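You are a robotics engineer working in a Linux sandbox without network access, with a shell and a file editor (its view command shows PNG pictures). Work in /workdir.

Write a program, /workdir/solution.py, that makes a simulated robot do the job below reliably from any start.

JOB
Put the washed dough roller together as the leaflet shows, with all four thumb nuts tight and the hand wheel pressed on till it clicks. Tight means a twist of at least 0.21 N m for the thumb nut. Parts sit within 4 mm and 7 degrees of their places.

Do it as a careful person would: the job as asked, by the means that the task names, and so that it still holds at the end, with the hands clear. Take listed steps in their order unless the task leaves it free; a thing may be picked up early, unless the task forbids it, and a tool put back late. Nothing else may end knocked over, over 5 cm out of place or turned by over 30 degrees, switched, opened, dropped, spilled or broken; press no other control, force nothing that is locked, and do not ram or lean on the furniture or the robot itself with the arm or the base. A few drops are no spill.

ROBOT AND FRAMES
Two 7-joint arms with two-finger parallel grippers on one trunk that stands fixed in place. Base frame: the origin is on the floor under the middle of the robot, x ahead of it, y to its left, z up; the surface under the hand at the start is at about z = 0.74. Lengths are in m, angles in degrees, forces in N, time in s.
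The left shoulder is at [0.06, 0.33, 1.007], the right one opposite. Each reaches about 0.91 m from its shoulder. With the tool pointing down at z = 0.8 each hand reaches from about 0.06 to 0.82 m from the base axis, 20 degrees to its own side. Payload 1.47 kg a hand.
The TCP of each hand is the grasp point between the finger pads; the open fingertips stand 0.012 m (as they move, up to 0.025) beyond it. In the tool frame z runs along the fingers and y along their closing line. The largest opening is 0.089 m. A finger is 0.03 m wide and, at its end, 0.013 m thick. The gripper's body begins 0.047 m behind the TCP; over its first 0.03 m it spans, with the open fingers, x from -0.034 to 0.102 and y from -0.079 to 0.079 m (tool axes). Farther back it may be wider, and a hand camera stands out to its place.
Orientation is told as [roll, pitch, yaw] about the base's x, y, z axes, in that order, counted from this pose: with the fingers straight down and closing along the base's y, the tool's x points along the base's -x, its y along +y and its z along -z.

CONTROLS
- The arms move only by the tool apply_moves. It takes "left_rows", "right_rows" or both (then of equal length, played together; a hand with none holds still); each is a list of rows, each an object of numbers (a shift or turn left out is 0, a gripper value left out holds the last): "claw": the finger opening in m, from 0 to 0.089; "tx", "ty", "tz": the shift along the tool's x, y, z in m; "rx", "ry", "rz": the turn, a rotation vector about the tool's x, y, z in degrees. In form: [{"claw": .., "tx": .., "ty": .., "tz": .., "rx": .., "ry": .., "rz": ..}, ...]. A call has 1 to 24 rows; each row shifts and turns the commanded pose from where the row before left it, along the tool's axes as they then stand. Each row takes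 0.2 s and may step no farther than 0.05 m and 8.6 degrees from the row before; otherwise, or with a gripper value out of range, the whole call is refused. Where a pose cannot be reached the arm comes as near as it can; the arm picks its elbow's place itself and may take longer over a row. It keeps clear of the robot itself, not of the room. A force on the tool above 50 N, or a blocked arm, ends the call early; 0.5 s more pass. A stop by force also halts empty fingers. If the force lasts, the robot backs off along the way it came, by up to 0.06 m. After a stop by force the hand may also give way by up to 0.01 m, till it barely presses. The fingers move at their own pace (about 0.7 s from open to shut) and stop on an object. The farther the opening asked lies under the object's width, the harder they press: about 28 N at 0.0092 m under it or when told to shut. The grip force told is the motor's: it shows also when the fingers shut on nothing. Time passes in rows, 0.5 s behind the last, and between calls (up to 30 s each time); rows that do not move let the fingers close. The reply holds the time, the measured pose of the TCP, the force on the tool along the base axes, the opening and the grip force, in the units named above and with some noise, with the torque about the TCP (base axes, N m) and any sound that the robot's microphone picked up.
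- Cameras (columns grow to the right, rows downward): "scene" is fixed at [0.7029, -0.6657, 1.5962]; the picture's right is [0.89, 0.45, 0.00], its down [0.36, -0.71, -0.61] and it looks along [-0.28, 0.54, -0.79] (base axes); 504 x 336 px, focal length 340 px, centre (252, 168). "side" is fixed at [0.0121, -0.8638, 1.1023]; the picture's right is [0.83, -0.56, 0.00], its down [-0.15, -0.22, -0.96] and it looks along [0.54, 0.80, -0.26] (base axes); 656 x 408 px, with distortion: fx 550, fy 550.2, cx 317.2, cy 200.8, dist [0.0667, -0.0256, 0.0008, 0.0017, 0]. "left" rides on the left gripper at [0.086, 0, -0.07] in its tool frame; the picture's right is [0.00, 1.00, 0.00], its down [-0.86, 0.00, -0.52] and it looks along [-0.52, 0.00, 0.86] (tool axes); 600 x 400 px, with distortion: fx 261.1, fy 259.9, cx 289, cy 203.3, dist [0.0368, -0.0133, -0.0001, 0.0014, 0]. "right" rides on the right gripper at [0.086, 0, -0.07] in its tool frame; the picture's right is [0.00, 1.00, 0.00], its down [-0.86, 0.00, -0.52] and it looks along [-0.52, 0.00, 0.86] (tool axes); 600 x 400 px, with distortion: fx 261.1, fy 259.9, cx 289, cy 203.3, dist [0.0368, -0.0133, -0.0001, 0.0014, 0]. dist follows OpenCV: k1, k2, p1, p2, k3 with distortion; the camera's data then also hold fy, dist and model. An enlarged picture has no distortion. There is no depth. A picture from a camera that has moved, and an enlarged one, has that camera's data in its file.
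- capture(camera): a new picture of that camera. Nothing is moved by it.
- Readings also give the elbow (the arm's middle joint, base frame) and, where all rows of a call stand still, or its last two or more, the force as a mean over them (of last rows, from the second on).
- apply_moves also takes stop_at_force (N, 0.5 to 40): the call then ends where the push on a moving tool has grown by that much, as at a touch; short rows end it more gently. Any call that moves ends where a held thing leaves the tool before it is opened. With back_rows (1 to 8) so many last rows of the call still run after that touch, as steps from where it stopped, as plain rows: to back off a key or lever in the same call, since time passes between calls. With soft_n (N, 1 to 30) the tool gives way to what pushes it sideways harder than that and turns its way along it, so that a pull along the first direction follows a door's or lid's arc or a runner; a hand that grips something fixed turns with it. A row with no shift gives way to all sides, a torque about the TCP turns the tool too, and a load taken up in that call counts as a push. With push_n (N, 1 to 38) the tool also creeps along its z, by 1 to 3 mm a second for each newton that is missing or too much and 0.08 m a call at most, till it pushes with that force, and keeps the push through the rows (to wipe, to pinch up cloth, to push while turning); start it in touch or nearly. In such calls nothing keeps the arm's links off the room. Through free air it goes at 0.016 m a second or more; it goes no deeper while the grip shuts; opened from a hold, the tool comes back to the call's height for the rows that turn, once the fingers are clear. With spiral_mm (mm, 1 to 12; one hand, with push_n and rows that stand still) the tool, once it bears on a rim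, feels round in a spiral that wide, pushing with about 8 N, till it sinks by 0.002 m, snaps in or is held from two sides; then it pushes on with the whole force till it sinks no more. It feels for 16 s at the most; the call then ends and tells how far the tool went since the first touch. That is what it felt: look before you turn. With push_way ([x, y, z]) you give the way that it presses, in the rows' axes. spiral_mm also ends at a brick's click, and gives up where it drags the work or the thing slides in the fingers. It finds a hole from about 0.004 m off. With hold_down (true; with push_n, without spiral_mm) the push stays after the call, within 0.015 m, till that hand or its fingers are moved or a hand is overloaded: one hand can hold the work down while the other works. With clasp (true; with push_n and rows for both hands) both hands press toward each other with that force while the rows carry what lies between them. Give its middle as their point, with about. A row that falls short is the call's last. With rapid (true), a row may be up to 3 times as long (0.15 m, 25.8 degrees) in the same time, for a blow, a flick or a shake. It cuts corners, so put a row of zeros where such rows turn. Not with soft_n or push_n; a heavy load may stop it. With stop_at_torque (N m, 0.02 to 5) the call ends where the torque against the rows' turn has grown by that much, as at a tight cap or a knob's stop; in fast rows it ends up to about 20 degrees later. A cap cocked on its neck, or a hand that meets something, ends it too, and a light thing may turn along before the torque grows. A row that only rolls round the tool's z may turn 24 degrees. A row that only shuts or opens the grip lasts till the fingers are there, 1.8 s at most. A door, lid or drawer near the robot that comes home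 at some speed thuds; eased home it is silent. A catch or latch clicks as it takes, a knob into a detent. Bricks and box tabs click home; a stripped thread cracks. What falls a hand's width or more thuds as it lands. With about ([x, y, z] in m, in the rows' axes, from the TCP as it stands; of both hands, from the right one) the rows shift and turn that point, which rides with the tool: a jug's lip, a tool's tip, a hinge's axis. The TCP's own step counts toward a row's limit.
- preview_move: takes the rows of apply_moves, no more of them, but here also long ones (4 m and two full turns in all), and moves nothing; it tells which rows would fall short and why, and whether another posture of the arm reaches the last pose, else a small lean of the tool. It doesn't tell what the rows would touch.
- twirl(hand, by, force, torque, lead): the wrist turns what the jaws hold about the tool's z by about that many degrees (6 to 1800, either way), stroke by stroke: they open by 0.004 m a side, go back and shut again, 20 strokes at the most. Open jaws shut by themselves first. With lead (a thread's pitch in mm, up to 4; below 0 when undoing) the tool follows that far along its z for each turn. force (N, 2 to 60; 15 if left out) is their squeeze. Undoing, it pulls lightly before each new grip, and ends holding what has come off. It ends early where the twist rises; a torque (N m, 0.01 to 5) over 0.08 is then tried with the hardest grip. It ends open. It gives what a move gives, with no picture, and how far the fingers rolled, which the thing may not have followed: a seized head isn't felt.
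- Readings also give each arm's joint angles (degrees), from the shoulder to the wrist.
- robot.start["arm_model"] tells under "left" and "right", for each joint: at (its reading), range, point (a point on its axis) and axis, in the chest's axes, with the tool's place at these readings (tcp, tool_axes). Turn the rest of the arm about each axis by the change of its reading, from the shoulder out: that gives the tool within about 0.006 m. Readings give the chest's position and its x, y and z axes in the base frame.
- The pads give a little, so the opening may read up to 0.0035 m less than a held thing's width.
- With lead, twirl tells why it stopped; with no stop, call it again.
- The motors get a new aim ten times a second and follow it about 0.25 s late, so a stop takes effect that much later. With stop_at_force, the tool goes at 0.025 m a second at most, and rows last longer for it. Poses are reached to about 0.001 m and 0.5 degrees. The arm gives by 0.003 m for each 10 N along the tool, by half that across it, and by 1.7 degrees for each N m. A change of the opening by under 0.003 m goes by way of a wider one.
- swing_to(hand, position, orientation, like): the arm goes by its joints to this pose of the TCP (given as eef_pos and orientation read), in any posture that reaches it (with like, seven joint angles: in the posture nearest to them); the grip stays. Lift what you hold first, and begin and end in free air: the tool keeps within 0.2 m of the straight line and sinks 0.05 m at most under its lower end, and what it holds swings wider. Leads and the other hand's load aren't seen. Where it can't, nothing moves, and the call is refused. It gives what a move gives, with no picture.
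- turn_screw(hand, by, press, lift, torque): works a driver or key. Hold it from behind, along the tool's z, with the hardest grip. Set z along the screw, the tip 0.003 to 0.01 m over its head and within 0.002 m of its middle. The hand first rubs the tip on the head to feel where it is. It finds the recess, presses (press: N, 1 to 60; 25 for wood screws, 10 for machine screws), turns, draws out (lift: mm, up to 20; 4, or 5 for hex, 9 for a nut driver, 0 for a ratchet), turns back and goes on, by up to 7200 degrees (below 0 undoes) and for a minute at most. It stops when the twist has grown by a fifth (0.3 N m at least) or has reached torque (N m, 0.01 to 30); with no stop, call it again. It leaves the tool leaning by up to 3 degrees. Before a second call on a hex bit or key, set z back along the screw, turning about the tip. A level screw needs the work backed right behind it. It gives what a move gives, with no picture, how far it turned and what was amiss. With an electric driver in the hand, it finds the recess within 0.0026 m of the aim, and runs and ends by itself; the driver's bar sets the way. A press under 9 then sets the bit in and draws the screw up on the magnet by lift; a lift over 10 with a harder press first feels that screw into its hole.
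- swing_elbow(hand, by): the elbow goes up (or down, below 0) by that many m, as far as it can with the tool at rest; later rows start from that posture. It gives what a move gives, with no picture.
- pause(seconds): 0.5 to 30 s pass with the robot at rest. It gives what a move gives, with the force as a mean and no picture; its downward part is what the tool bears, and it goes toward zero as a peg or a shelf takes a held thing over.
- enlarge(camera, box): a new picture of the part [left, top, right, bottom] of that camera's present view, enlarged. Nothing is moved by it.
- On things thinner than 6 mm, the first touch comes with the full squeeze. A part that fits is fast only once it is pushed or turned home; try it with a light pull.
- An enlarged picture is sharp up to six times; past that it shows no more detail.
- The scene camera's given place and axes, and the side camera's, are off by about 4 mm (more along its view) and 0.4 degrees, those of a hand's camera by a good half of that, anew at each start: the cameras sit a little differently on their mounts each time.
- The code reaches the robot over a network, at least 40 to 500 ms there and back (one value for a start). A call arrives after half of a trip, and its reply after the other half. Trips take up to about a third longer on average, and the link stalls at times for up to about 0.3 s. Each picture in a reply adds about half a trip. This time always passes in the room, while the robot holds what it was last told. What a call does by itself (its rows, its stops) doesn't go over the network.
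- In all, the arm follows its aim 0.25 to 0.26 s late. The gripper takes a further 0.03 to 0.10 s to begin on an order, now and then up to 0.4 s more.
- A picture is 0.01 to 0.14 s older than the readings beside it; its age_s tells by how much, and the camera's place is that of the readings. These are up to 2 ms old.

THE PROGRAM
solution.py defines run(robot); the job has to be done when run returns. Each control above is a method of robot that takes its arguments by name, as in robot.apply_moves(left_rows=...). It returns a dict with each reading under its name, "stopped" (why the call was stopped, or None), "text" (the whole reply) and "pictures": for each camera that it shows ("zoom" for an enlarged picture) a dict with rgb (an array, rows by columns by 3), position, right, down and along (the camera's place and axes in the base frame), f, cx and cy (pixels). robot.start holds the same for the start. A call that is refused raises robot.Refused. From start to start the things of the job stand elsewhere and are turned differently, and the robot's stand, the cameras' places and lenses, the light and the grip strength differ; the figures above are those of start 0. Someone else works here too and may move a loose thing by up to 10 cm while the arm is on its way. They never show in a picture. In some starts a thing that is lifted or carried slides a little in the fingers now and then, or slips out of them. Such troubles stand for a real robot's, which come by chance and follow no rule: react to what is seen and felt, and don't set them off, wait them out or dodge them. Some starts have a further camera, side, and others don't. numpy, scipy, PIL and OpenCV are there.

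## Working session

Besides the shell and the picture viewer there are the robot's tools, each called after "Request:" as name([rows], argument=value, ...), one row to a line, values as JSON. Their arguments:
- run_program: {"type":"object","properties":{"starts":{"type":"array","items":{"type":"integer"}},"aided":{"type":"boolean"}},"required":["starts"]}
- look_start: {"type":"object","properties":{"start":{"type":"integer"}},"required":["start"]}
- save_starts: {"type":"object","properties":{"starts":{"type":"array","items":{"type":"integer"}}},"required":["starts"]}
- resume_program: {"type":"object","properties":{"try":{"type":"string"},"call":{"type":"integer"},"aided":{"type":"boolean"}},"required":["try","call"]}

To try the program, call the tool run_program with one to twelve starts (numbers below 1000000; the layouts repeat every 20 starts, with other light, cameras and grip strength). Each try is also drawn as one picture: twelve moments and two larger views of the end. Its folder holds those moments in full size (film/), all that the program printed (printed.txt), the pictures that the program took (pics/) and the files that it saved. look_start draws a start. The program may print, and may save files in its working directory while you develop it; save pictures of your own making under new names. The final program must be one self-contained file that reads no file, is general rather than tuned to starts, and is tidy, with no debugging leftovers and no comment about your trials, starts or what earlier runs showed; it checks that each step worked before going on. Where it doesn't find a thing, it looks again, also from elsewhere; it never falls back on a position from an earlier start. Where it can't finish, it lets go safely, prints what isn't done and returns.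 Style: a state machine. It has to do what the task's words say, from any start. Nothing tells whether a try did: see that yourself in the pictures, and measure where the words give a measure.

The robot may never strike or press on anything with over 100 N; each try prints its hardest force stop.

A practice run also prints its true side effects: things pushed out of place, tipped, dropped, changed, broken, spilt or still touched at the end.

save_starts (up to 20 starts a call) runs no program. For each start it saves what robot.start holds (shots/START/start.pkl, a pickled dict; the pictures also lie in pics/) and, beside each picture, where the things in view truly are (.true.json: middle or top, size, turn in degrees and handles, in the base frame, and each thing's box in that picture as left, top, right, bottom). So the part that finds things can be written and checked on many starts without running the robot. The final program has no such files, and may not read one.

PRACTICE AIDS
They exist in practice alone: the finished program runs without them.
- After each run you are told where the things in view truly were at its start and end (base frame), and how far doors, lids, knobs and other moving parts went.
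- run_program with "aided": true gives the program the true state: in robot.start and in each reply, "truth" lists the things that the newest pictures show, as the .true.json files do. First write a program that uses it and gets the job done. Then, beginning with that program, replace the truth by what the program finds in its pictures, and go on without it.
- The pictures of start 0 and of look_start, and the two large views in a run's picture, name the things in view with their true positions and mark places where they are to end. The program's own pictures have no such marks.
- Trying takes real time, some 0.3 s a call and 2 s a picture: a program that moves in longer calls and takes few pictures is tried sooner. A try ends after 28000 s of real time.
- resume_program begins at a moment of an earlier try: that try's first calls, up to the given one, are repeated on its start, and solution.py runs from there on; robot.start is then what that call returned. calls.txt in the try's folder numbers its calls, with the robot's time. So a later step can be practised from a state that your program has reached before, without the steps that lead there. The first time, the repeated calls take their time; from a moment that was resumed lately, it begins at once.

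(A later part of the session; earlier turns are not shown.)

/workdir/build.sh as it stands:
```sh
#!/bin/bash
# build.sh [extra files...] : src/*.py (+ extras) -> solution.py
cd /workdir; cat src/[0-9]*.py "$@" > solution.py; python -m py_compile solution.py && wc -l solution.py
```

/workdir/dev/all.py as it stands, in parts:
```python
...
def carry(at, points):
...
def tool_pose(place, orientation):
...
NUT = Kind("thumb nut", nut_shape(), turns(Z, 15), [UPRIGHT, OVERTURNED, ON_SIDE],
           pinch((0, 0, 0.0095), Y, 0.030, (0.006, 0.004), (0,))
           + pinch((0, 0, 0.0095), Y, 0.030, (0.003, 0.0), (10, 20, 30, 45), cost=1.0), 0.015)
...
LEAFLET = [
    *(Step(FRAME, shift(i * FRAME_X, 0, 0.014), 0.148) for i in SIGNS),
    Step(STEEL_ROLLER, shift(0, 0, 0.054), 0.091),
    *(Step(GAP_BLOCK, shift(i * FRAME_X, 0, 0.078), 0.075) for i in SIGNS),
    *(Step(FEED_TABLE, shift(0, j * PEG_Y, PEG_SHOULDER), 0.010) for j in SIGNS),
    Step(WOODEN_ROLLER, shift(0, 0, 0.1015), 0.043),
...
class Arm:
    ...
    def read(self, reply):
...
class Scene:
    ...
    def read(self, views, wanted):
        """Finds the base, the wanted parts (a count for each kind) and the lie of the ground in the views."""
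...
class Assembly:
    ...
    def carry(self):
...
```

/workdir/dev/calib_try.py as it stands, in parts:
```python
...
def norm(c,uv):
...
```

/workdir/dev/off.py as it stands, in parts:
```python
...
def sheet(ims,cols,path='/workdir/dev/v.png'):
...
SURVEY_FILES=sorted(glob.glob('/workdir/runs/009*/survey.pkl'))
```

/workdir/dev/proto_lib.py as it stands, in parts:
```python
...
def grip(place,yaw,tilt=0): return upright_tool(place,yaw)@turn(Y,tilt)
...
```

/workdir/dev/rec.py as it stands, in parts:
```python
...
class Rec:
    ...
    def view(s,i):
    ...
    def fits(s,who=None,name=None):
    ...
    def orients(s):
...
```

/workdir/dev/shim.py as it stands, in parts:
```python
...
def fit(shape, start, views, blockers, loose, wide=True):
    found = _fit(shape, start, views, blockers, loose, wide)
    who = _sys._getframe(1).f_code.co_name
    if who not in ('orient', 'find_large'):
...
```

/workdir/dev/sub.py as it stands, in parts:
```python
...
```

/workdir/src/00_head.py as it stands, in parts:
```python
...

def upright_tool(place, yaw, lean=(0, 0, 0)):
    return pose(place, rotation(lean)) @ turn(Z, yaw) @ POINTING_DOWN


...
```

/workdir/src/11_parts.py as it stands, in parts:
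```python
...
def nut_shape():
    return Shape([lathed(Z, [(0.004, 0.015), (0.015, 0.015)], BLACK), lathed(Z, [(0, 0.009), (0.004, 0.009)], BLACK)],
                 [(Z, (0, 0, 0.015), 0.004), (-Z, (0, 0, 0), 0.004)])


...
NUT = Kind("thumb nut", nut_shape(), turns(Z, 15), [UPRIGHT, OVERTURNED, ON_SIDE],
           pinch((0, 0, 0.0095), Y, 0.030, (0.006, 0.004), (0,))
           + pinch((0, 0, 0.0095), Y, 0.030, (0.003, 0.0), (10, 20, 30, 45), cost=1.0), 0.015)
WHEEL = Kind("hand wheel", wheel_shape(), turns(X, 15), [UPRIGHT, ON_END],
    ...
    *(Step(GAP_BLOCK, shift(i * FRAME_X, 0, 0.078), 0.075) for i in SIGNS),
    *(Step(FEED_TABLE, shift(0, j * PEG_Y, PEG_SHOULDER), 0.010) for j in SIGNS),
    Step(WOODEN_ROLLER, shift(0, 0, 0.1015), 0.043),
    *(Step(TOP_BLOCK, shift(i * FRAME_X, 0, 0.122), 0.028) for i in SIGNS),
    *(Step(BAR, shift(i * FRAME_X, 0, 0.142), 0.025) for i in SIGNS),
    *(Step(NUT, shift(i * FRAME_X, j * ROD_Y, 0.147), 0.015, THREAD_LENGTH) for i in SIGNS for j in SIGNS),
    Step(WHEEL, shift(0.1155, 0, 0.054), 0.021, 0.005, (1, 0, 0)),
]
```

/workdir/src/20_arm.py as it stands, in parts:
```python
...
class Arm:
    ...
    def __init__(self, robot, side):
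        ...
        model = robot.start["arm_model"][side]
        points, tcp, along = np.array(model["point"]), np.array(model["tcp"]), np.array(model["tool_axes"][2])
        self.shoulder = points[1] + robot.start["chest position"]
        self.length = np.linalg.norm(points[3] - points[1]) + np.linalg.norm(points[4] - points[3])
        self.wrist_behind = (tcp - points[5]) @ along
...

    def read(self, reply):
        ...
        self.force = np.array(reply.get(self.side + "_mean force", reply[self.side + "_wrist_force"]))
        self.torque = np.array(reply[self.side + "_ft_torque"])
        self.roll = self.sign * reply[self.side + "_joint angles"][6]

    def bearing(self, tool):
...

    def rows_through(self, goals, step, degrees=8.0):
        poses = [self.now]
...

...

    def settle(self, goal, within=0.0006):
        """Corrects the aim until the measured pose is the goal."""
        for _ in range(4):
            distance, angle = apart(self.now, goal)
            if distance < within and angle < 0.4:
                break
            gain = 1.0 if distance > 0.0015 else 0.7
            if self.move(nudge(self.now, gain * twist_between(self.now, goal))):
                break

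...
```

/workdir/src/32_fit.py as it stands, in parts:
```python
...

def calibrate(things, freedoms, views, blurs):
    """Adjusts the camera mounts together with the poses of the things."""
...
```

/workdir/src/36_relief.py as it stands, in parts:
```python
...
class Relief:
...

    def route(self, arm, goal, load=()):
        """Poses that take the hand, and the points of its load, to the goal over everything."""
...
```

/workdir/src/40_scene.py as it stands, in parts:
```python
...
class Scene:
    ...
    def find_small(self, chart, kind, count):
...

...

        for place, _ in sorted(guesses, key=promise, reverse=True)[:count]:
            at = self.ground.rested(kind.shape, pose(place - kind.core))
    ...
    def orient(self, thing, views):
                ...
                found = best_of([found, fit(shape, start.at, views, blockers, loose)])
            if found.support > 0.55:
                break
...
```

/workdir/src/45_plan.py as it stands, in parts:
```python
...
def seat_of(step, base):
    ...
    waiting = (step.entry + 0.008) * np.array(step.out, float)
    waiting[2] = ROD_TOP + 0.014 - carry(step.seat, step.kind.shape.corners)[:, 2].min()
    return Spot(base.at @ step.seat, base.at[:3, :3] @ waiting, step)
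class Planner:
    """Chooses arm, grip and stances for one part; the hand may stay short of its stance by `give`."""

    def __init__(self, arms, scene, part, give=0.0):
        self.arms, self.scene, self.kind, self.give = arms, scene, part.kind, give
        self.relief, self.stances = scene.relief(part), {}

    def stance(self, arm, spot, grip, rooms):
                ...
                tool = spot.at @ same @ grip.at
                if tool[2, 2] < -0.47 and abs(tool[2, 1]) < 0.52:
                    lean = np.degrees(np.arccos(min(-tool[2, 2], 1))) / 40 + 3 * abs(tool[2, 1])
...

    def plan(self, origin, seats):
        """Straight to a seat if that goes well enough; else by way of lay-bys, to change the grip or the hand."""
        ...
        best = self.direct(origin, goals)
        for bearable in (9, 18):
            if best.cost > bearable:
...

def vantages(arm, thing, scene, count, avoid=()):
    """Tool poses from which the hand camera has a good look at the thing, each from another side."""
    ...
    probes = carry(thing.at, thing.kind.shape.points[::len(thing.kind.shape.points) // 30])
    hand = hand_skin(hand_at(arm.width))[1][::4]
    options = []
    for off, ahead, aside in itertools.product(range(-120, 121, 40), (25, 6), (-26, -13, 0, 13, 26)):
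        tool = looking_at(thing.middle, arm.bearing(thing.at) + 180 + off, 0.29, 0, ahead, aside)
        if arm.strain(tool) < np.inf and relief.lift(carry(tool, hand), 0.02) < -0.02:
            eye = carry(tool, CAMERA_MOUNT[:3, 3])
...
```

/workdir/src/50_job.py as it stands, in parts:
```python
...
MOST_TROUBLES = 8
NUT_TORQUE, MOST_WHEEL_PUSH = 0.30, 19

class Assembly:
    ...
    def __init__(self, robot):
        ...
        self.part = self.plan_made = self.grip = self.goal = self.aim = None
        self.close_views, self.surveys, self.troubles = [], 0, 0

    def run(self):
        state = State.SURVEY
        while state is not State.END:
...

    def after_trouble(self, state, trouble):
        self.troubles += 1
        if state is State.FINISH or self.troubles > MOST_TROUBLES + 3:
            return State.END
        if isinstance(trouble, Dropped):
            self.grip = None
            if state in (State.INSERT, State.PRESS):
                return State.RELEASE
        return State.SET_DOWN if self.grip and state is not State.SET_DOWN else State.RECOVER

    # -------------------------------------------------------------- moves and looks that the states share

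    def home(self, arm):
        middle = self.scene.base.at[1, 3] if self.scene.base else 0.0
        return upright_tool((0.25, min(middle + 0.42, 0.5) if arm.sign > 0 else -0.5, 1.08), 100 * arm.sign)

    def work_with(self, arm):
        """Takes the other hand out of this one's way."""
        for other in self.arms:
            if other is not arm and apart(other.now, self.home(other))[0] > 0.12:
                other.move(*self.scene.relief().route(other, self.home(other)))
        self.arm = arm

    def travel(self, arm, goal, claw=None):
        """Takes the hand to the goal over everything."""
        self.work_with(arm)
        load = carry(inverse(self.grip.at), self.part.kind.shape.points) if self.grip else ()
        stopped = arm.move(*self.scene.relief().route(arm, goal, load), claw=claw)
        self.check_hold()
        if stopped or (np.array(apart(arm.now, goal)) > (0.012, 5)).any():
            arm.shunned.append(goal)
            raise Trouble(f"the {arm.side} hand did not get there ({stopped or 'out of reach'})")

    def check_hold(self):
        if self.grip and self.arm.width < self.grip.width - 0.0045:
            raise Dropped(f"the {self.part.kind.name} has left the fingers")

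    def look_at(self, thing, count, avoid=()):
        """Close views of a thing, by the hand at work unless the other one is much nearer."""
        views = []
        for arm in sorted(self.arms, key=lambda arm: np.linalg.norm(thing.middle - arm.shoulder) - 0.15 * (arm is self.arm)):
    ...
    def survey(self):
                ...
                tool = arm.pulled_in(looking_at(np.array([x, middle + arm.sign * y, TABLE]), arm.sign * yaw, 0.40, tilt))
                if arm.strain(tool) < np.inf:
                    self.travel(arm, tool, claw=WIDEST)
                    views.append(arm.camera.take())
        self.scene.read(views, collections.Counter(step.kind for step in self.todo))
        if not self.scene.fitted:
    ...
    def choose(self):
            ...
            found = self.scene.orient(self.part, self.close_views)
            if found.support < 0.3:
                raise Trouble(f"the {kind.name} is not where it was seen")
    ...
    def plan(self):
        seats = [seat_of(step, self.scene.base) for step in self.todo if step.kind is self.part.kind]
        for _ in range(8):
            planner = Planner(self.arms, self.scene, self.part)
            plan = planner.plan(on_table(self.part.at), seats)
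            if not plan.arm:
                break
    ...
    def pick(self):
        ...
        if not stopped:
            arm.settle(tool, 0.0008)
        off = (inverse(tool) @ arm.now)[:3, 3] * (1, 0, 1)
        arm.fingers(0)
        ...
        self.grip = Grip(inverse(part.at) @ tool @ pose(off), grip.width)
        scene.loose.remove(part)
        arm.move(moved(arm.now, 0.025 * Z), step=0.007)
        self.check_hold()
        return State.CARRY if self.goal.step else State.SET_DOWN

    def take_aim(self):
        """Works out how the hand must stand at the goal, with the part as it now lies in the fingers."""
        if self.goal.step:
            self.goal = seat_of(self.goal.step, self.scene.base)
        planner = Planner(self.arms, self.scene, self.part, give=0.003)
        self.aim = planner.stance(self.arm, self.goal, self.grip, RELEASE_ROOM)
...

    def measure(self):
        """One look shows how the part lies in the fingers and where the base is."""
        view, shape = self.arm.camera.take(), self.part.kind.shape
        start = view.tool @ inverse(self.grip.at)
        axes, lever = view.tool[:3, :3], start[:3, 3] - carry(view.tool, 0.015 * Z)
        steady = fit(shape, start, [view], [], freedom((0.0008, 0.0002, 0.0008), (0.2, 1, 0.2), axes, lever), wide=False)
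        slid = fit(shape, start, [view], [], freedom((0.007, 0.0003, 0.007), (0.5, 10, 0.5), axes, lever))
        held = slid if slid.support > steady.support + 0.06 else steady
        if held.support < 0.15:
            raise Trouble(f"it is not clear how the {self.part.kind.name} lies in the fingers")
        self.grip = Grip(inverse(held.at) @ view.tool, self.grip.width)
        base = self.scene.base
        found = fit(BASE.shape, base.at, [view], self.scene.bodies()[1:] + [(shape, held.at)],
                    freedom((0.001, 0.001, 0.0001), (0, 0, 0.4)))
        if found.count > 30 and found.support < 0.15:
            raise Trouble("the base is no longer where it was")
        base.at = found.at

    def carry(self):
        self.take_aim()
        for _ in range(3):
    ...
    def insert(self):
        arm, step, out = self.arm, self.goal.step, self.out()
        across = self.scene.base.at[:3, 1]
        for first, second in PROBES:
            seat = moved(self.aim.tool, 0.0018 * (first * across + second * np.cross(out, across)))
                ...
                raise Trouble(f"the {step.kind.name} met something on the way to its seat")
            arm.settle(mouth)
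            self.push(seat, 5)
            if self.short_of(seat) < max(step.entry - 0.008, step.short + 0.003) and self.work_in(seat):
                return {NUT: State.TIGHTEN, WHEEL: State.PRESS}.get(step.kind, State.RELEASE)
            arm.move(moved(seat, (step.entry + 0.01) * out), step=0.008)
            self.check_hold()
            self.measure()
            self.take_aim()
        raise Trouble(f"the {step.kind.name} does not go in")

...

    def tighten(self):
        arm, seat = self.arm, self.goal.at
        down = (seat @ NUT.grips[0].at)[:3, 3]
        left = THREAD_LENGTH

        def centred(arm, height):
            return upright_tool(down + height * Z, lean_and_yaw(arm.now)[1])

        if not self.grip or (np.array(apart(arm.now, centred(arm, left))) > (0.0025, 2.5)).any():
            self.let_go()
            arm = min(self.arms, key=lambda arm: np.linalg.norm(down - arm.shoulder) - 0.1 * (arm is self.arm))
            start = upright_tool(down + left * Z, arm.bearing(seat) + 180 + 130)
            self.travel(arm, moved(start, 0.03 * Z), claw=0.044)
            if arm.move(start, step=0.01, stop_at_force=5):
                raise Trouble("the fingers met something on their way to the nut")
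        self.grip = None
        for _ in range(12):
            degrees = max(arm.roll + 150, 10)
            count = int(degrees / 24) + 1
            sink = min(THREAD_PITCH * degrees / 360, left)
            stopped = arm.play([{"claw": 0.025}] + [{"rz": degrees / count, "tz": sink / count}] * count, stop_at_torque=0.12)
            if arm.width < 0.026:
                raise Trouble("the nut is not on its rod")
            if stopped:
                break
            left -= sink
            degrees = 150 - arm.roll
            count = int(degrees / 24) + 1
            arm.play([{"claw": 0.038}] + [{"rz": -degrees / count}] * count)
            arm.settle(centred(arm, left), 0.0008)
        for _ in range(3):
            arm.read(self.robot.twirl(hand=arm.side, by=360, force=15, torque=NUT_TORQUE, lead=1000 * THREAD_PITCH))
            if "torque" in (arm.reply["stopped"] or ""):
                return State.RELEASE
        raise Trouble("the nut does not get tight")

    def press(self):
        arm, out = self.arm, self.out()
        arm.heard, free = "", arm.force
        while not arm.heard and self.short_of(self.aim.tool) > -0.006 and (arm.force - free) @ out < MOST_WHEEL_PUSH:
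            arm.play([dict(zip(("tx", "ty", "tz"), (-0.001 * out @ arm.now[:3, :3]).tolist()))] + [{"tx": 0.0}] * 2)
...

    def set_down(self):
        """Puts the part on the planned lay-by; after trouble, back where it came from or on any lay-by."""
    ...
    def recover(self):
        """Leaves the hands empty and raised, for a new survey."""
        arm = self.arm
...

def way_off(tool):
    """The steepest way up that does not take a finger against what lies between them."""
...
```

```bash
cd /workdir && awk '{n=substr($3,2)+0; if(n>=425&&n<=735) print}' runs/018_start19/log.txt | grep "scene \[\|orient\|TROUBLE" | sed -e 's/^ *[0-9.]* *[0-9]* //' -e "s/'//g" -e 's/  */ /g' | cut -c1-230; cat > dev/t3.py <<'E'
exec(open('/workdir/dev/rec.py').read())
import collections
D=collections.defaultdict(list)
for run in('018_start0','018_start4','018_start10','018_start19'):
    R=Rec(run)
    for f in R.fits('check'):
        e=truth_err(f.kind,f.start,f.truth); d=(carry(f.at,f.kind.shape.middle)-carry(f.start,f.kind.shape.middle))*1000
        D[f.kind.name].append(np.r_[d@f.start[:3,:3],-e@f.start[:3,:3]])
np.set_printoptions(precision=1)
for k,v in D.items(): v=np.array(v); print(f'{k:14s} fit',np.nanmean(v[:,:3],0),np.nanstd(v[:,:3],0),'truth',np.nanmean(v[:,3:],0),np.nanstd(v[:,3:],0))
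E
python3 dev/t3.py
```

```text
#443 scene [(base, [431, 146, 746]), (hand wheel, [464, -200, 775]), (thumb nut, [266, -284, 752]), (thumb nut, [264, 126, 747]), (thumb nut, [390, -266, 756]), (thumb nut, [520, 196, 747])] front 0.1995
#448 orient thumb nut v[92, 93] sup 0.52 n 174 d[ 0.4 2.2 -0.1] z[ 6.7 -3.3 6.7] err - 1.7s
#507 TROUBLE tighten Trouble(the nut is not on its rod)
#530 scene [(base, [431, 145, 746]), (hand wheel, [464, -201, 775]), (thumb nut, [390, -267, 756]), (thumb nut, [262, 125, 747]), (thumb nut, [224, 793, 1348]), (thumb nut, [518, 185, 747])] front 0.1995
#535 orient thumb nut v[112, 113] sup 0.54 n 168 d[-2. -1.7 -0.6] z[-0.2 -0. 10. ] err [ 0.5 -0.2 -0.1] yaw 21.6 tilt 1.2/0 1.2s
#595 orient thumb nut v[118, 119] sup 0.63 n 166 d[-1.2 0. 0.3] z[ 0.1 0.2 10. ] err - 0.7s
#651 TROUBLE choose Trouble(there is no good look at the thumb nut)
#673 scene [(base, [431, 146, 745]), (hand wheel, [464, -200, 775]), (thumb nut, [208, -384, 747]), (thumb nut, [518, 194, 747])] front 0.1995
#678 orient thumb nut v[134, 135] sup 0.25 n 169 d[ 1.1 -0.7 5.6] z[-9.6 -2.6 0.7] err - 1.2s
#678 TROUBLE choose Trouble(the thumb nut is not where it was seen)
#698 scene [(base, [431, 146, 746]), (hand wheel, [464, -200, 775]), (thumb nut, [518, 198, 747]), (thumb nut, [520, 136, 747])] front 0.1995
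#702 orient thumb nut v[145, 146] sup 0.32 n 138 d[-4.5 0.5 2.3] z[-8. -5.4 2.6] err - 1.6s
#702 TROUBLE plan Trouble(there is no way to bring the thumb nut to its seat)
#724 scene [(base, [431, 146, 746]), (hand wheel, [466, -200, 775]), (thumb nut, [518, 186, 747]), (thumb nut, [506, -524, 747])] front 0.1995
#729 orient thumb nut v[157, 158] sup 0.31 n 159 d[-5.3 4.8 15.6] z[-8.6 1. 5. ] err - 1.6s
#729 TROUBLE plan Trouble(there is no way to bring the thumb nut to its seat)
side frame     fit [0.  0.2 0.7] [0.6 0.7 0.2] truth [0.3 0.3 0. ] [0.6 0.8 0.1]
steel roller   fit [ 0.1  0.6 -0.2] [0.5 0.6 0.6] truth [0.4 0.3 0.3] [0.6 0.5 0.1]
gap block      fit [ 0.1 -0.2  0.3] [0.8 0.5 0.3] truth [ 0.  -0.3  0.4] [0.8 0.6 0.1]
feed table     fit [0.1 0.5 1.2] [0.5 0.7 0.3] truth [-0.3  0.2  0.6] [0.5 0.6 0.1]
wooden roller  fit [-0.3 -0.2  0.1] [0.3 0.8 0.4] truth [-0.5 -0.5  0.4] [0.7 0.9 0.5]
top block      fit [-0.1  0.1  1.3] [0.5 0.8 0.7] truth [-0.1  0.1  0.6] [0.5 0.6 0.3]
top bar        fit [-0.4  0.1  0.5] [0.4 0.8 0.5] truth [-0.6 -0.2  0.5] [0.5 0.8 0.1]
thumb nut      fit [0.1 0.1 0.7] [0.7 0.8 0.4] truth [-0.   0.3  0. ] [0.6 1.1 0.1]
hand wheel     fit [ 3.1 -0.2  0.6] [0.8 0.5 0.1] truth [ 3.5 -0.3  0.6] [0.6 0.4 0.1]
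```

```bash
cd /workdir && cat > dev/t1.py <<'E'
exec(open('/workdir/dev/rec.py').read())
R=Rec('018_start19'); ims=[]
for o in list(R.orients()):
    if o.n in(678,702,729):
        for i in o.ids: ims.append(crop(R.view(i),NUT.shape,o.at,size=300,pad=1.0))
sheet(ims[::2]+ims[1::2],3)
E
python3 dev/t1.py
```

```text
(no output)
```

View /workdir/dev/v.png

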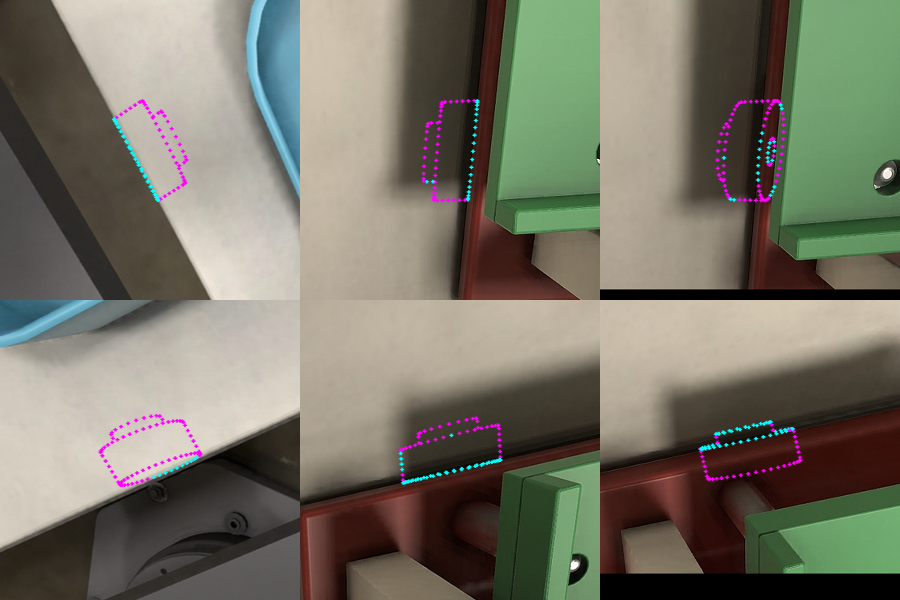

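```bash
cd /workdir && cp -r src dev/src_018 && cat > dev/e1.py <<'E'
exec(open('/workdir/dev/sub.py').read())
sub('11_parts.py',
'''    return Shape([lathed(Z, [(0.004, 0.015), (0.015, 0.015)], BLACK), lathed(Z, [(0, 0.009), (0.004, 0.009)], BLACK)],
                 [(Z, (0, 0, 0.015), 0.004), (-Z, (0, 0, 0), 0.004)])''',
'''    return Shape([lathed(Z, [(0.005, 0.0147), (0.015, 0.0147)], BLACK), lathed(Z, [(0, 0.009), (0.005, 0.009)], BLACK)],
                 [(Z, (0, 0, 0.015), 0.0045), (-Z, (0, 0, 0), 0.0045)])''',
'''pinch((0, 0, 0.0095), Y, 0.030, (0.006, 0.004), (0,))
           + pinch((0, 0, 0.0095), Y, 0.030, (0.003, 0.0), (10, 20, 30, 45), cost=1.0), 0.015)''',
'''pinch((0, 0, 0.010), Y, 0.030, (0.0065, 0.0045), (0,))
           + pinch((0, 0, 0.010), Y, 0.030, (0.0035, 0.0005), (10, 20, 30, 45), cost=1.0), 0.015)''',
'Step(WHEEL, shift(0.1155, 0, 0.054), 0.021, 0.005, (1, 0, 0))','Step(WHEEL, shift(0.118, 0, 0.054), 0.0185, 0.005, (1, 0, 0))',
'shift(i * FRAME_X, 0, 0.122), 0.028','shift(i * FRAME_X, 0, 0.1226), 0.0275',
'shift(0, j * PEG_Y, PEG_SHOULDER), 0.010','shift(0, j * PEG_Y, PEG_SHOULDER + 0.0005), 0.0095')

sub('20_arm.py',
'''        points, tcp, along = np.array(model["point"]), np.array(model["tcp"]), np.array(model["tool_axes"][2])
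        self.shoulder = points[1] + robot.start["chest position"]
''','''        chest, along = np.array(robot.start["chest position"]), np.array(model["tool_axes"][2])
        points, tcp = chest + model["point"], chest + model["tcp"]
        self.joints = list(zip(points, unit(np.array(model["axis"])), model["at"]))
        self.limits, self.first_tool = np.transpose(model["range"]), pose(tcp, np.transpose(model["tool_axes"]))
        self.shoulder = points[1]
''',
'''        self.torque = np.array(reply[self.side + "_ft_torque"])
        self.roll = self.sign * reply[self.side + "_joint angles"][6]
''','''        self.angles = np.array(reply[self.side + "_joint angles"], float)
        self.roll = self.sign * self.angles[6]

    def tool_at(self, angles):
        """The tool's pose at these joint angles, and the twist that each joint gives it there."""
        at, hinges = np.eye(4), []
        for (point, axis, first), angle in zip(self.joints, angles):
            hinges.append((carry(at, point), at[:3, :3] @ axis))
            at = at @ pose(point) @ turn(axis, angle - first) @ pose(-point)
        at, (points, axes) = at @ self.first_tool, np.swapaxes(hinges, 0, 1)
        return at, np.c_[np.cross(axes, at[:3, 3] - points), axes].T

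    def posture(self, tool, like=None):
        """Joint angles for the pose, with the elbow at its highest or as in `like`; None if there are none."""
        angles = (-self.sign * self.bearing(tool), 0, 0, 100, 0, 80, self.sign * self.roll_for(tool)) if like is None else like
        for _ in range(25):
            at, rates = self.tool_at(angles)
            error, rates[:, 2] = twist_between(at, tool), 0
            if np.abs(error).max() < 0.001:
                return angles if (self.limits[0] < angles).all() and (angles < self.limits[1]).all() else None
            angles = angles + np.clip(np.degrees(np.linalg.lstsq(rates, error, rcond=1e-3)[0]), -20, 20)
        return None
''',
'''    def rows_through(self''','''    def line(self, start, goal):
        """Poses on the straightest way from start to goal that stays in reach."""
        return [self.pulled_in(at) for at in self.between(start, goal, 0.03)[:-1]] + [goal]

    def sweep(self, start, goal):
        """Poses on the way by the joints from start to goal; none if there is no such way close to the line."""
        first, last = self.posture(start, self.angles), self.posture(goal)
        if first is None or last is None:
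            return []
        poses = [self.tool_at(angles)[0] for angles in np.linspace(first, last, 3 + int(np.abs(last - first).max() / 4))]
        places = np.array(poses)[:, :3, 3]
        stray = np.linalg.norm(places - np.linspace(places[0], places[-1], len(places)), axis=1).max()
        return poses if stray < 0.17 and places[:, 2].min() > min(start[2, 3], goal[2, 3]) - 0.04 else []

    def rows_through(self''',
'''    def settle(self, goal, within=0.0006):
        """Corrects the aim until the measured pose is the goal."""
        for _ in range(4):
            distance, angle = apart(self.now, goal)
            if distance < within and angle < 0.4:
                break
            gain = 1.0 if distance > 0.0015 else 0.7
''','''    def swing(self, goal):
        """Crosses free air by the joints, which leaves the elbow high and off the walls; else in a line."""
        if self.sweep(self.now, goal):
            with contextlib.suppress(self.robot.Refused):
                self.read(self.robot.swing_to(hand=self.side, position=goal[:3, 3].tolist(),
                                              orientation=orientation_of(goal), like=np.array(self.posture(goal)).tolist()))
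                return self.reply["stopped"]
        return self.move(*self.line(self.now, goal))

    def settle(self, goal, within=0.0007, along=Z):
        """Corrects the aim until the measured pose is the goal; along one way it need not be as exact."""
        for _ in range(4):
            error = self.now[:3, 3] - goal[:3, 3]
            distance = np.linalg.norm(error - 0.5 * (error @ along) * along)
            if distance < within and apart(self.now, goal)[1] < 0.6:
                break
            gain = 1.0 if distance > 0.0015 else 0.7
''')
sub('00_head.py','import collections\n','import collections\nimport contextlib\n',
'''def upright_tool(''','''def orientation_of(tool):
    return Rotation.from_matrix((tool @ POINTING_DOWN)[:3, :3]).as_euler("xyz", degrees=True).tolist()


def upright_tool(''')
between('36_relief.py','    def route(',None,'''    def route(self, arm, goal, opening, load=()):
        """Two poses, over the hand and over the goal, between which the hand and its load clear everything."""
        points = np.vstack([*hand_skin(hand_at(opening)), np.reshape(load, (-1, 3))])[::2]
        height = min(arm.now[2, 3], goal[2, 3])
        while True:
            ends = [arm.pulled_in(moved(at, (height - at[2, 3]) * Z)) if height > at[2, 3] + 0.002 else at
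                    for at in (arm.now, goal)]
            lack = max(self.lift(carry(at, points), 0.02) for at in [ends[0], *arm.line(*ends), *arm.sweep(*ends)]) + 0.02
            if lack < 0 or height >= TABLE + 0.38:
                return ends
            height = min(height + min(lack, 0.06) + 0.006, TABLE + 0.38)
''')
sub('45_plan.py','ROD_TOP + 0.014 - carry','ROD_TOP + 0.022 - carry')
sub('40_scene.py','''        for place, _ in sorted(guesses, key=promise, reverse=True)[:count]:''',
'''        guesses = [guess for guess in guesses if self.ground.lift(guess[0][None]) < 0.01]
        for place, _ in sorted(guesses, key=promise, reverse=True)[:count]:''',
'if found.support > 0.55:','if found.support > 0.56:')

J='50_job.py'
sub(J,'''        self.close_views, self.surveys, self.troubles = [], 0, 0
''','''        self.close_views, self.surveys, self.troubles = [], 0, 0
        self.left_at = None  # how far short of its seat the part was left, while that is still to be checked
        self.fast = False
''')
between(J,'    def after_trouble(','    def check_hold(','''    def after_trouble(self, state, trouble):
        self.troubles += 1
        if state is State.FINISH or self.troubles > MOST_TROUBLES + 3:
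            return State.END
        if isinstance(trouble, Dropped):
            self.grip = None
            if state in (State.INSERT, State.PRESS):
                self.left_at = self.short_of(self.aim.tool)
        return State.SET_DOWN if self.grip and state is not State.SET_DOWN else State.RECOVER

    # -------------------------------------------------------------- moves and looks that the states share

    def home(self, arm):
        middle = self.scene.base.at[1, 3] if self.scene.base else 0.0
        place = pose((0.24, min(middle + 0.45, 0.5) if arm.sign > 0 else -0.5, 1.08))
        return upright_tool(place[:3, 3], arm.bearing(place) + 180 + np.clip(arm.roll, -60, 60))

    def work_with(self, arm):
        """Takes the other hand out of this one's way."""
        for other in self.arms:
            if other is not arm and apart(other.now, self.home(other))[0] > 0.12:
                self.cross(other, self.home(other))
        self.arm = arm

    def travel(self, arm, goal, claw=None):
        self.work_with(arm)
        self.cross(arm, goal, claw)

    def cross(self, arm, goal, claw=None):
        """Takes the hand up, across and down to the goal; on the way the fingers go to the opening `claw`."""
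        load = carry(inverse(self.grip.at), self.part.kind.shape.points) if self.grip else ()
        raised, over = self.scene.relief().route(arm, goal, max(arm.width, claw or 0), load)
        stopped = raised is not arm.now and arm.move(*arm.line(arm.now, raised))
        self.check_hold()
        stopped = stopped or arm.swing(over)
        self.check_hold()
        if over is not goal:
            stopped = stopped or arm.move(*arm.line(arm.now, goal), claw=claw)
            self.check_hold()
        if stopped or (np.array(apart(arm.now, goal)) > (0.012, 5)).any():
            arm.shunned.append(goal)
            raise Trouble(f"the {arm.side} hand did not get there ({stopped or 'out of reach'})")
        if claw and abs(arm.width - claw) > 0.0012:
            arm.fingers(claw)

''')
sub(J,'''                if arm.strain(tool) < np.inf:
                    self.travel(arm, tool, claw=WIDEST)
                    views.append(arm.camera.take())
''','''                if has_room(arm, tool, self.scene.relief()):
                    with contextlib.suppress(Trouble):
                        self.travel(arm, tool, claw=WIDEST)
                        views.append(arm.camera.take())
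''',
'if found.support < 0.3:','if found.support < 0.42:',
'''            arm.settle(tool, 0.0008)
        off =''','''            arm.settle(tool, 0.001)
        off =''',
'''        scene.loose.remove(part)
        arm.move(moved(arm.now, 0.025 * Z), step=0.007)
''','''        scene.loose.remove(part)
        if self.left_at is not None:
            self.left_at = None
            self.take_aim()
            return State.PRESS if part.kind is WHEEL else State.INSERT
        arm.move(moved(arm.now, 0.025 * Z), step=0.007)
''')
sub('45_plan.py','''def vantages(''','''def has_room(arm, tool, relief):
    """Whether the arm can hold its hand there, well clear of everything."""
    return arm.strain(tool) < np.inf and relief.lift(carry(tool, hand_skin(hand_at(WIDEST))[1][::4]), 0.02) < -0.02


def vantages(''',
'''    hand = hand_skin(hand_at(arm.width))[1][::4]
''','',
'if arm.strain(tool) < np.inf and relief.lift(carry(tool, hand), 0.02) < -0.02:','if has_room(arm, tool, relief):')
between(J,'    def measure(','    def carry(','''    def measure(self):
        """One look shows how the part lies in the fingers, and that the base has stayed where it was."""
        view, shape, base = self.arm.camera.take(), self.part.kind.shape, self.scene.base
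        start = view.tool @ inverse(self.grip.at)
        lever, across = start[:3, 3] - carry(view.tool, 0.015 * Z), view.tool[:3, 1]
        sight = unit(np.cross(across, carry(start, self.part.kind.core) - view.eye[:3, 3]))
        axes = np.array([sight, across, np.cross(sight, across)]).T
        held = steady_or_shifted(shape, start, view, [], freedom((0.001, 0.0002, 0.0004), (0.2, 1, 0.2), axes, lever),
                                 freedom((0.007, 0.0003, 0.005), (0.5, 10, 0.5), axes, lever))
        if held.support < 0.25:
            raise Trouble(f"it is not clear how the {self.part.kind.name} lies in the fingers")
        self.grip = Grip(inverse(held.at) @ view.tool, self.grip.width)
        found = steady_or_shifted(BASE.shape, base.at, view, self.scene.bodies()[1:] + [(shape, held.at)],
                                  freedom((0.0003, 0.0003, 0.0001), (0, 0, 0.1)), Scene.BASE_FREEDOM)
        if found.count > 30 and found.support < 0.15:
            raise Trouble("the base is no longer where it was")
        if found.support > 0.5 and (np.array(apart(found.at, base.at)) > (0.0015, 1)).any():
            base.at = found.at

''')
sub('32_fit.py','''def calibrate(''','''def steady_or_shifted(shape, start, view, blockers, narrow, wide):
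    """The fit within the narrow freedom, unless the view clearly shows the shape elsewhere within the wide one."""
    steady, shifted = fit(shape, start, [view], blockers, narrow, wide=False), fit(shape, start, [view], blockers, wide)
    return shifted if shifted.support > 1.2 * steady.support + 0.03 else steady


def calibrate(''')
sub(J,'''        across = self.scene.base.at[:3, 1]
        for first''','''        across, arm.heard, self.fast = self.scene.base.at[:3, 1], "", False
        for first''',
'arm.settle(mouth)','arm.settle(mouth, along=out)',
'''                return {NUT: State.TIGHTEN, WHEEL: State.PRESS}.get(step.kind, State.RELEASE)
''','''                self.left_at = step.short
                return {NUT: State.TIGHTEN, WHEEL: State.PRESS}.get(step.kind, State.RELEASE)
''')
between(J,'    def tighten(','    def set_down(','''    def tighten(self):
        """Runs the nut down stroke by stroke, with the hand upright over the rod, then twists it tight."""
        arm, seat = self.arm, self.goal.at
        down = (seat @ NUT.grips[0].at)[:3, 3]

        def centred():
            return upright_tool(down + self.left_at * Z, lean_and_yaw(arm.now)[1])

        if not self.grip or (np.array(apart(arm.now, centred())) > (0.0025, 2.5)).any():
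            if self.grip:
                self.let_go()
            arm = min(self.arms, key=lambda arm: np.linalg.norm(down - arm.shoulder) - 0.1 * (arm is self.arm))
            start = upright_tool(down + self.left_at * Z, arm.bearing(seat) + 180 + 130)
            self.travel(arm, moved(start, 0.04 * Z), claw=0.044)
            if arm.move(start, step=0.01, stop_at_force=5):
                raise Trouble("the fingers met something on their way to the nut")
            arm.settle(start, 0.001)
        self.grip = None
        for _ in range(14):
            degrees = max(arm.roll + STROKE / 2, 10)
            count = int(degrees / 24) + 1
            sink = min(THREAD_PITCH * degrees / 360, self.left_at)
            stopped = arm.play([{"claw": 0.025}] + [{"rz": degrees / count, "tz": sink / count}] * count, stop_at_torque=0.12)
            if arm.width < 0.026:
                raise Trouble("the nut is not on its rod")
            if stopped:
                arm.read(self.robot.twirl(hand=arm.side, by=360, force=15, torque=NUT_TORQUE, lead=1000 * THREAD_PITCH))
                self.fast = "torque" in (arm.reply["stopped"] or "")
                if self.fast:
                    return State.RELEASE
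            self.left_at -= sink
            degrees = STROKE / 2 - arm.roll
            count = int(abs(degrees) / 24) + 1
            arm.play([{"claw": 0.038}] + [{"rz": -degrees / count}] * count)
            arm.settle(centred(), 0.001)
        raise Trouble("the nut does not get tight")

    def press(self):
        """Pushes the wheel on, a millimetre at a time, till it has clicked and bears on its stop."""
        arm, out, free = self.arm, self.out(), self.arm.force
        push = 0.0
        while self.short_of(self.aim.tool) > -0.005 and push < (WHEEL_HOME_PUSH if clicked(arm) else MOST_WHEEL_PUSH):
            arm.play([dict(zip(("tx", "ty", "tz"), (-0.001 * out @ arm.now[:3, :3]).tolist()))] + [{"tx": 0.0}] * 2)
            self.check_hold()
            push = (arm.force - free) @ out
        self.fast, self.left_at = clicked(arm), self.short_of(self.aim.tool)
        if not self.fast:
            self.fast = arm.move(moved(arm.now, 0.008 * out), step=0.0005, stop_at_force=push + 6) and self.left_at < 0.003
        return State.RELEASE if self.fast else State.INSERT

    def let_go(self):
        """Opens the fingers just enough, and lifts the hand off."""
        arm, self.grip = self.arm, None
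        if arm.width < self.aim.opening - 0.002:
            arm.fingers(self.aim.opening)
        off = moved(arm.now, 0.02 * way_off(arm.now))
        height = max(self.aim.tool[2, 3] + self.goal.waiting[2] - 0.01, off[2, 3] + 0.01)
        arm.move(*arm.between(arm.now, off, 0.005), moved(off, (height - off[2, 3]) * Z), step=0.03)

    def release(self):
        self.let_go()
        return State.CHECK

    def check(self):
        """Looks for the part in its seat, and failing that on the way into it."""
        step, scene, part, views = self.goal.step, self.scene, self.part, []
        seat, out = scene.base.at @ step.seat, self.out()
        part.at = moved(seat, max(self.left_at, 0) * out if not self.fast else 0 * Z)
        loose = freedom((0.0015, 0.0015, 0.003), 2, seat[:3, :3], part.at[:3, 3] - part.middle)
        if part not in scene.loose:
            scene.loose.insert(0, part)
        for depths in ([0], np.arange(0, step.entry + 0.006, 0.005)):
            views += self.look_at(part, 2, views)
            found = best_of([fit(step.kind.shape, moved(seat, depth * out), views, scene.bodies(part), loose)
                             for depth in depths])
            seated = found.support > 0.3 and (np.array(apart(found.at, seat)) < (0.0035, 6)).all()
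            if seated and (self.fast or step.kind not in (NUT, WHEEL)):
                return self.tick_off(step)
        part.at, self.left_at, self.close_views = found.at, max((found.at[:3, 3] - seat[:3, 3]) @ out, 0), views[-2:]
        self.troubles += 1
        if found.support < 0.42 or self.troubles > MOST_TROUBLES:
            self.left_at = None
            scene.loose.remove(part)
            raise Trouble(f"the {step.kind.name} is not in its seat")
        if step.kind is NUT and self.left_at < step.short + 0.003:
            scene.loose.remove(part)
            return State.TIGHTEN
        return State.PLAN

    def tick_off(self, step):
        self.scene.loose.remove(self.part)
        self.scene.fitted.append(step)
        self.todo.remove(step)
        self.troubles, self.left_at, self.fast = 0, None, False
        for arm in self.arms:
            arm.shunned = []
        return State.CHOOSE

''')
sub(J,'''            self.grip = None
        arm.move(*(arm.pulled_in(moved(arm.now, share * max(TABLE + 0.27 - arm.now[2, 3], 0.01) * Z))
                   for share in (0.25, 0.5, 0.75, 1)), step=0.02)
        return State.SURVEY if self.troubles <= MOST_TROUBLES else State.FINISH
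''','''            self.grip = None
        elif self.left_at is not None and arm.width < self.aim.opening - 0.002:
            arm.fingers(self.aim.opening)
        arm.move(*arm.line(arm.now, arm.pulled_in(moved(arm.now, max(TABLE + 0.27 - arm.now[2, 3], 0.01) * Z))), step=0.02)
        if self.troubles > MOST_TROUBLES:
            return State.FINISH
        return State.SURVEY if self.left_at is None else State.CHECK
''',
'''        """Leaves the hands empty and raised, for a new survey."""''','''        """Leaves the hands empty and raised, for a new look."""''',
'''        seats = [seat_of(step, self.scene.base) for step in self.todo if step.kind is self.part.kind]
''','''        steps = [step for step in self.todo if step.kind is self.part.kind] if self.left_at is None else [self.goal.step]
        seats = [seat_of(step, self.scene.base) for step in steps]
''',
'''            plan = planner.plan(on_table(self.part.at), seats)
''','''            plan = planner.plan(on_table(self.part.at), seats, relays=self.left_at is None)
''',
'NUT_TORQUE, MOST_WHEEL_PUSH = 0.30, 19','STROKE, NUT_TORQUE = 300, 0.30\nWHEEL_HOME_PUSH, MOST_WHEEL_PUSH = 4, 17',
'''def way_off(''','''def clicked(arm):
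    return "snap" in arm.heard or "click" in arm.heard


def way_off(''')
sub('45_plan.py','def plan(self, origin, seats):','def plan(self, origin, seats, relays=True):','for bearable in (9, 18):','for bearable in (9, 18) if relays else ():')
E
python3 dev/e1.py && sed -i 's/who = _sys._getframe(1).f_code.co_name/who = _sys._getframe(1).f_code.co_name\n    who = {"steady_or_shifted": "measure", "<listcomp>": "check"}.get(who, who)/' dev/shim.py && ./build.sh dev/shim.py && python3 -m pyflakes solution.py 2>/dev/null | head; python3 --version
```

```text
2069 solution.py
Python 3.13.15
```

```bash
cd /workdir && cat > dev/e1.py <<'E'
exec(open('/workdir/dev/sub.py').read())
J='50_job.py'
sub(J,'''        self.fast, self.left_at = clicked(arm), self.short_of(self.aim.tool)
        if not self.fast:
            self.fast = arm.move(moved(arm.now, 0.008 * out), step=0.0005, stop_at_force=push + 6) and self.left_at < 0.003
        return State.RELEASE if self.fast else State.INSERT
''','''        self.fast = clicked(arm)
        if not self.fast and self.draw_out(self.aim.tool, max(push, 0) + 6):
            raise Trouble("the wheel did not click")
        return State.RELEASE

    def draw_out(self, seat, force):
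        """Takes the part back out of its way in; where it sticks, it is to be left."""
        depth, goal = self.short_of(seat), moved(seat, (self.goal.step.entry + 0.01) * self.out())
        loosened = moved(self.arm.now, 0.004 * self.out())
        stuck = self.arm.move(*self.arm.between(self.arm.now, loosened, 0.001), goal, step=0.005, stop_at_force=force)
        self.check_hold()
        self.left_at = depth if stuck else None
        return not stuck
''',
'''            arm.move(moved(seat, (step.entry + 0.01) * out), step=0.008)
            self.check_hold()
            self.measure()
            self.take_aim()
''','''            if not self.draw_out(seat, np.clip(arm.force @ out, 0, 25) + 12):
                return State.RELEASE
            self.measure()
            self.take_aim(staying=True)
''',
'''            self.left_at = None
            self.take_aim()
            return''','''            self.take_aim(staying=True)
            return''',
'''    def take_aim(self):''','''    def take_aim(self, staying=False):''',
'Planner(self.arms, self.scene, self.part, give=0.003)','Planner(self.arms, self.scene, self.part, 0.003, staying)',
'route(arm, goal, max(arm.width, claw or 0), load)','route(arm, goal, claw or arm.width, load)',
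'''        sight = unit(np.cross(across, carry(start, self.part.kind.core) - view.eye[:3, 3]))
        axes = np.array([sight, across, np.cross(sight, across)]).T
''','''        crosswise = unit(np.cross(across, carry(start, self.part.kind.core) - view.eye[:3, 3]))
        axes = np.array([crosswise, across, np.cross(crosswise, across)]).T
''',
'''        return State.SET_DOWN if self.grip and state is not State.SET_DOWN else State.RECOVER
''','''        if self.left_at is not None:
            self.grip = None
        return State.SET_DOWN if self.grip and state is not State.SET_DOWN else State.RECOVER
''',
'''            arm.settle(mouth, along=out)
''','''            self.left_at = None
            arm.settle(mouth, along=out)
''')
sub('45_plan.py','''    """Chooses arm, grip and stances for one part; the hand may stay short of its stance by `give`."""

    def __init__(self, arms, scene, part, give=0.0):
        self.arms, self.scene, self.kind, self.give = arms, scene, part.kind, give
''','''    """Chooses arm, grip and stances for one part.

    The hand may stay short of its stance by `give`; if it is `staying`, it keeps its present orientation.
    """

    def __init__(self, arms, scene, part, give=0.0, staying=False):
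        self.arms, self.scene, self.kind, self.give, self.staying = arms, scene, part.kind, give, staying
''',
'if tool[2, 2] < -0.47 and abs(tool[2, 1]) < 0.52:','if tool[2, 2] < -0.47 and abs(tool[2, 1]) < 0.52 and not (self.staying and apart(tool, arm.now)[1] > 20):')
sub('36_relief.py','hand_skin(hand_at(opening))','hand_skin(hand_at(arm.width), hand_at(opening))')
E
python3 dev/e1.py; cat > dev/t4.py <<'E'
exec(open('/workdir/dev/rec.py').read())
import collections
np.set_printoptions(precision=1)
D=collections.defaultdict(list); B=[]
for run in('018_start0','018_start4','018_start10','018_start19'):
    R=Rec(run); prev=None
    for f in R.fits():
        if f.who=='find_base' and prev is None or f.who=='find_base' and not B[-1:]==['x']: anchor=f.at
        if f.who=='measure' and prev=='pick' and f.kind is not BASE:
            v=R.view(f.ids[0]); start=f.start; k=f.kind
            lever,across=start[:3,3]-carry(v.tool,.015*Z),v.tool[:3,1]
            c=unit(np.cross(across,carry(start,k.core)-v.eye[:3,3])); axes=np.array([c,across,np.cross(c,across)]).T
            nar=freedom((.001,.0002,.0004),(.2,1,.2),axes,lever); wid=freedom((.007,.0003,.005),(.5,10,.5),axes,lever)
            h=steady_or_shifted(k.shape,start,v,[],nar,wid)
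            # pretend that it slid down by 5 mm
            h2=steady_or_shifted(k.shape,moved(start,.005*Z),v,[],nar,wid)
            D[k.name].append(np.r_[[np.linalg.norm(truth_err(k,a,f.truth)[:2]) for a in(start,f.at,h.at,h2.at)],h.support*10])
        if f.who=='measure' and f.kind is BASE:
            v=R.view(f.ids[0]); a=anchor if anchor[:3,0]@f.start[:3,0]>0 else anchor@turn(Z,180)
            h=steady_or_shifted(BASE.shape,a,v,f.blockers,freedom((.0003,.0003,.0001),(0,0,.1)),Scene.BASE_FREEDOM)
            B.append((h.support,h.count,*apart(h.at,a)))
        prev=f.who
print('lateral error: prior, old, new, after 5mm slide, support*10')
for k,v in D.items(): v=np.array(v); print(f'{k:14s} mean',np.nanmean(v,0),'max',np.nanmax(v[:,:4],0),'min sup',v[:,4].min().round(1))
B=np.array(B); np.set_printoptions(precision=2); print(len(B),'sup pct',np.percentile(B[B[:,1]>30,0],(0,5,25,50)),'adopted',B[(B[:,0]>.5)&((B[:,2]>.0015)|(B[:,3]>1))]*(1,1,1000,1))
E
python3 dev/t4.py
```

```text
lateral error: prior, old, new, after 5mm slide, support*10
side frame     mean [0.7 0.5 0.5 0.4 7.9] max [1.1 0.9 0.9 0.8] min sup 7.2
steel roller   mean [0.4 0.5 0.5 0.6 6.3] max [0.7 0.8 0.8 0.9] min sup 5.9
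gap block      mean [0.5 0.4 0.4 1.1 5.5] max [0.9 0.6 0.7 2.1] min sup 5.0
feed table     mean [0.7 0.6 0.6 0.6 6.9] max [1.4 1.  1.  1. ] min sup 6.6
wooden roller  mean [0.9 0.7 0.6 0.8 4.1] max [1.4 0.8 0.7 1. ] min sup 3.8
top block      mean [0.7 0.5 0.6 1.  5.1] max [1.  0.9 1.4 1.9] min sup 4.4
top bar        mean [0.9 0.9 0.9 1.  7.4] max [1.6 1.5 1.4 1.7] min sup 6.6
thumb nut      mean [0.7 1.5 0.6 1.4 6.8] max [1.8 2.9 1.7 2.5] min sup 6.0
hand wheel     mean [0.8 0.6 0.6 0.9 6.6] max [0.9 0.8 0.8 1.4] min sup 6.4
101 sup pct [0.37 0.42 0.52 0.6 ] adopted []
```

```bash
cd /workdir && cat > dev/t5.py <<'E'
exec(open('/workdir/dev/off.py').read())
arms,views,truth=load(SURVEY_FILES[0]); sc=Scene(); sc.read(views,collections.Counter(s.kind for s in LEAFLET))
rel=sc.relief(); n=[0,0,0,0]; t0=time.process_time(); rng=np.random.default_rng(0)
for side,a in arms.items():
    for k in range(150):
        g=upright_tool((rng.uniform(.25,.7),a.sign*rng.uniform(-.15,.5),rng.uniform(.83,1.05)),rng.uniform(0,360),np.r_[rng.normal(0,.25,2),0])
        if a.strain(g)==np.inf or a.posture(g) is None:
            if a.strain(g)<np.inf: print('no posture',g[:3,3],np.degrees(lean_and_yaw(g)[0]),a.roll_for(g))
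            continue
        up,over=rel.route(a,g,a.width); sw=a.sweep(up,over)
        n[0]+=1; n[1]+=up is not a.now; n[2]+=over is not g; n[3]+=not sw
        a.now=g; a.angles=np.array(a.posture(g),float); a.roll=a.sign*a.angles[6]
print(n,(time.process_time()-t0)/n[0]); print(orientation_of(tool_pose((0,0,0),(10,20,130))))
E
python3 dev/t5.py; ./build.sh dev/shim.py; free -m | head -2
```

```text
no posture [ 0.26 -0.08  0.83] [-17.4  -40.38   0.  ] -120.28479505213264
[217, 50, 59, 0] 0.10986565464976958
[9.99999999999999, 19.99999999999998, 130.0]
2083 solution.py
               total        used        free      shared  buff/cache   available
Mem:            3987         364        3346          13         499        3623
```

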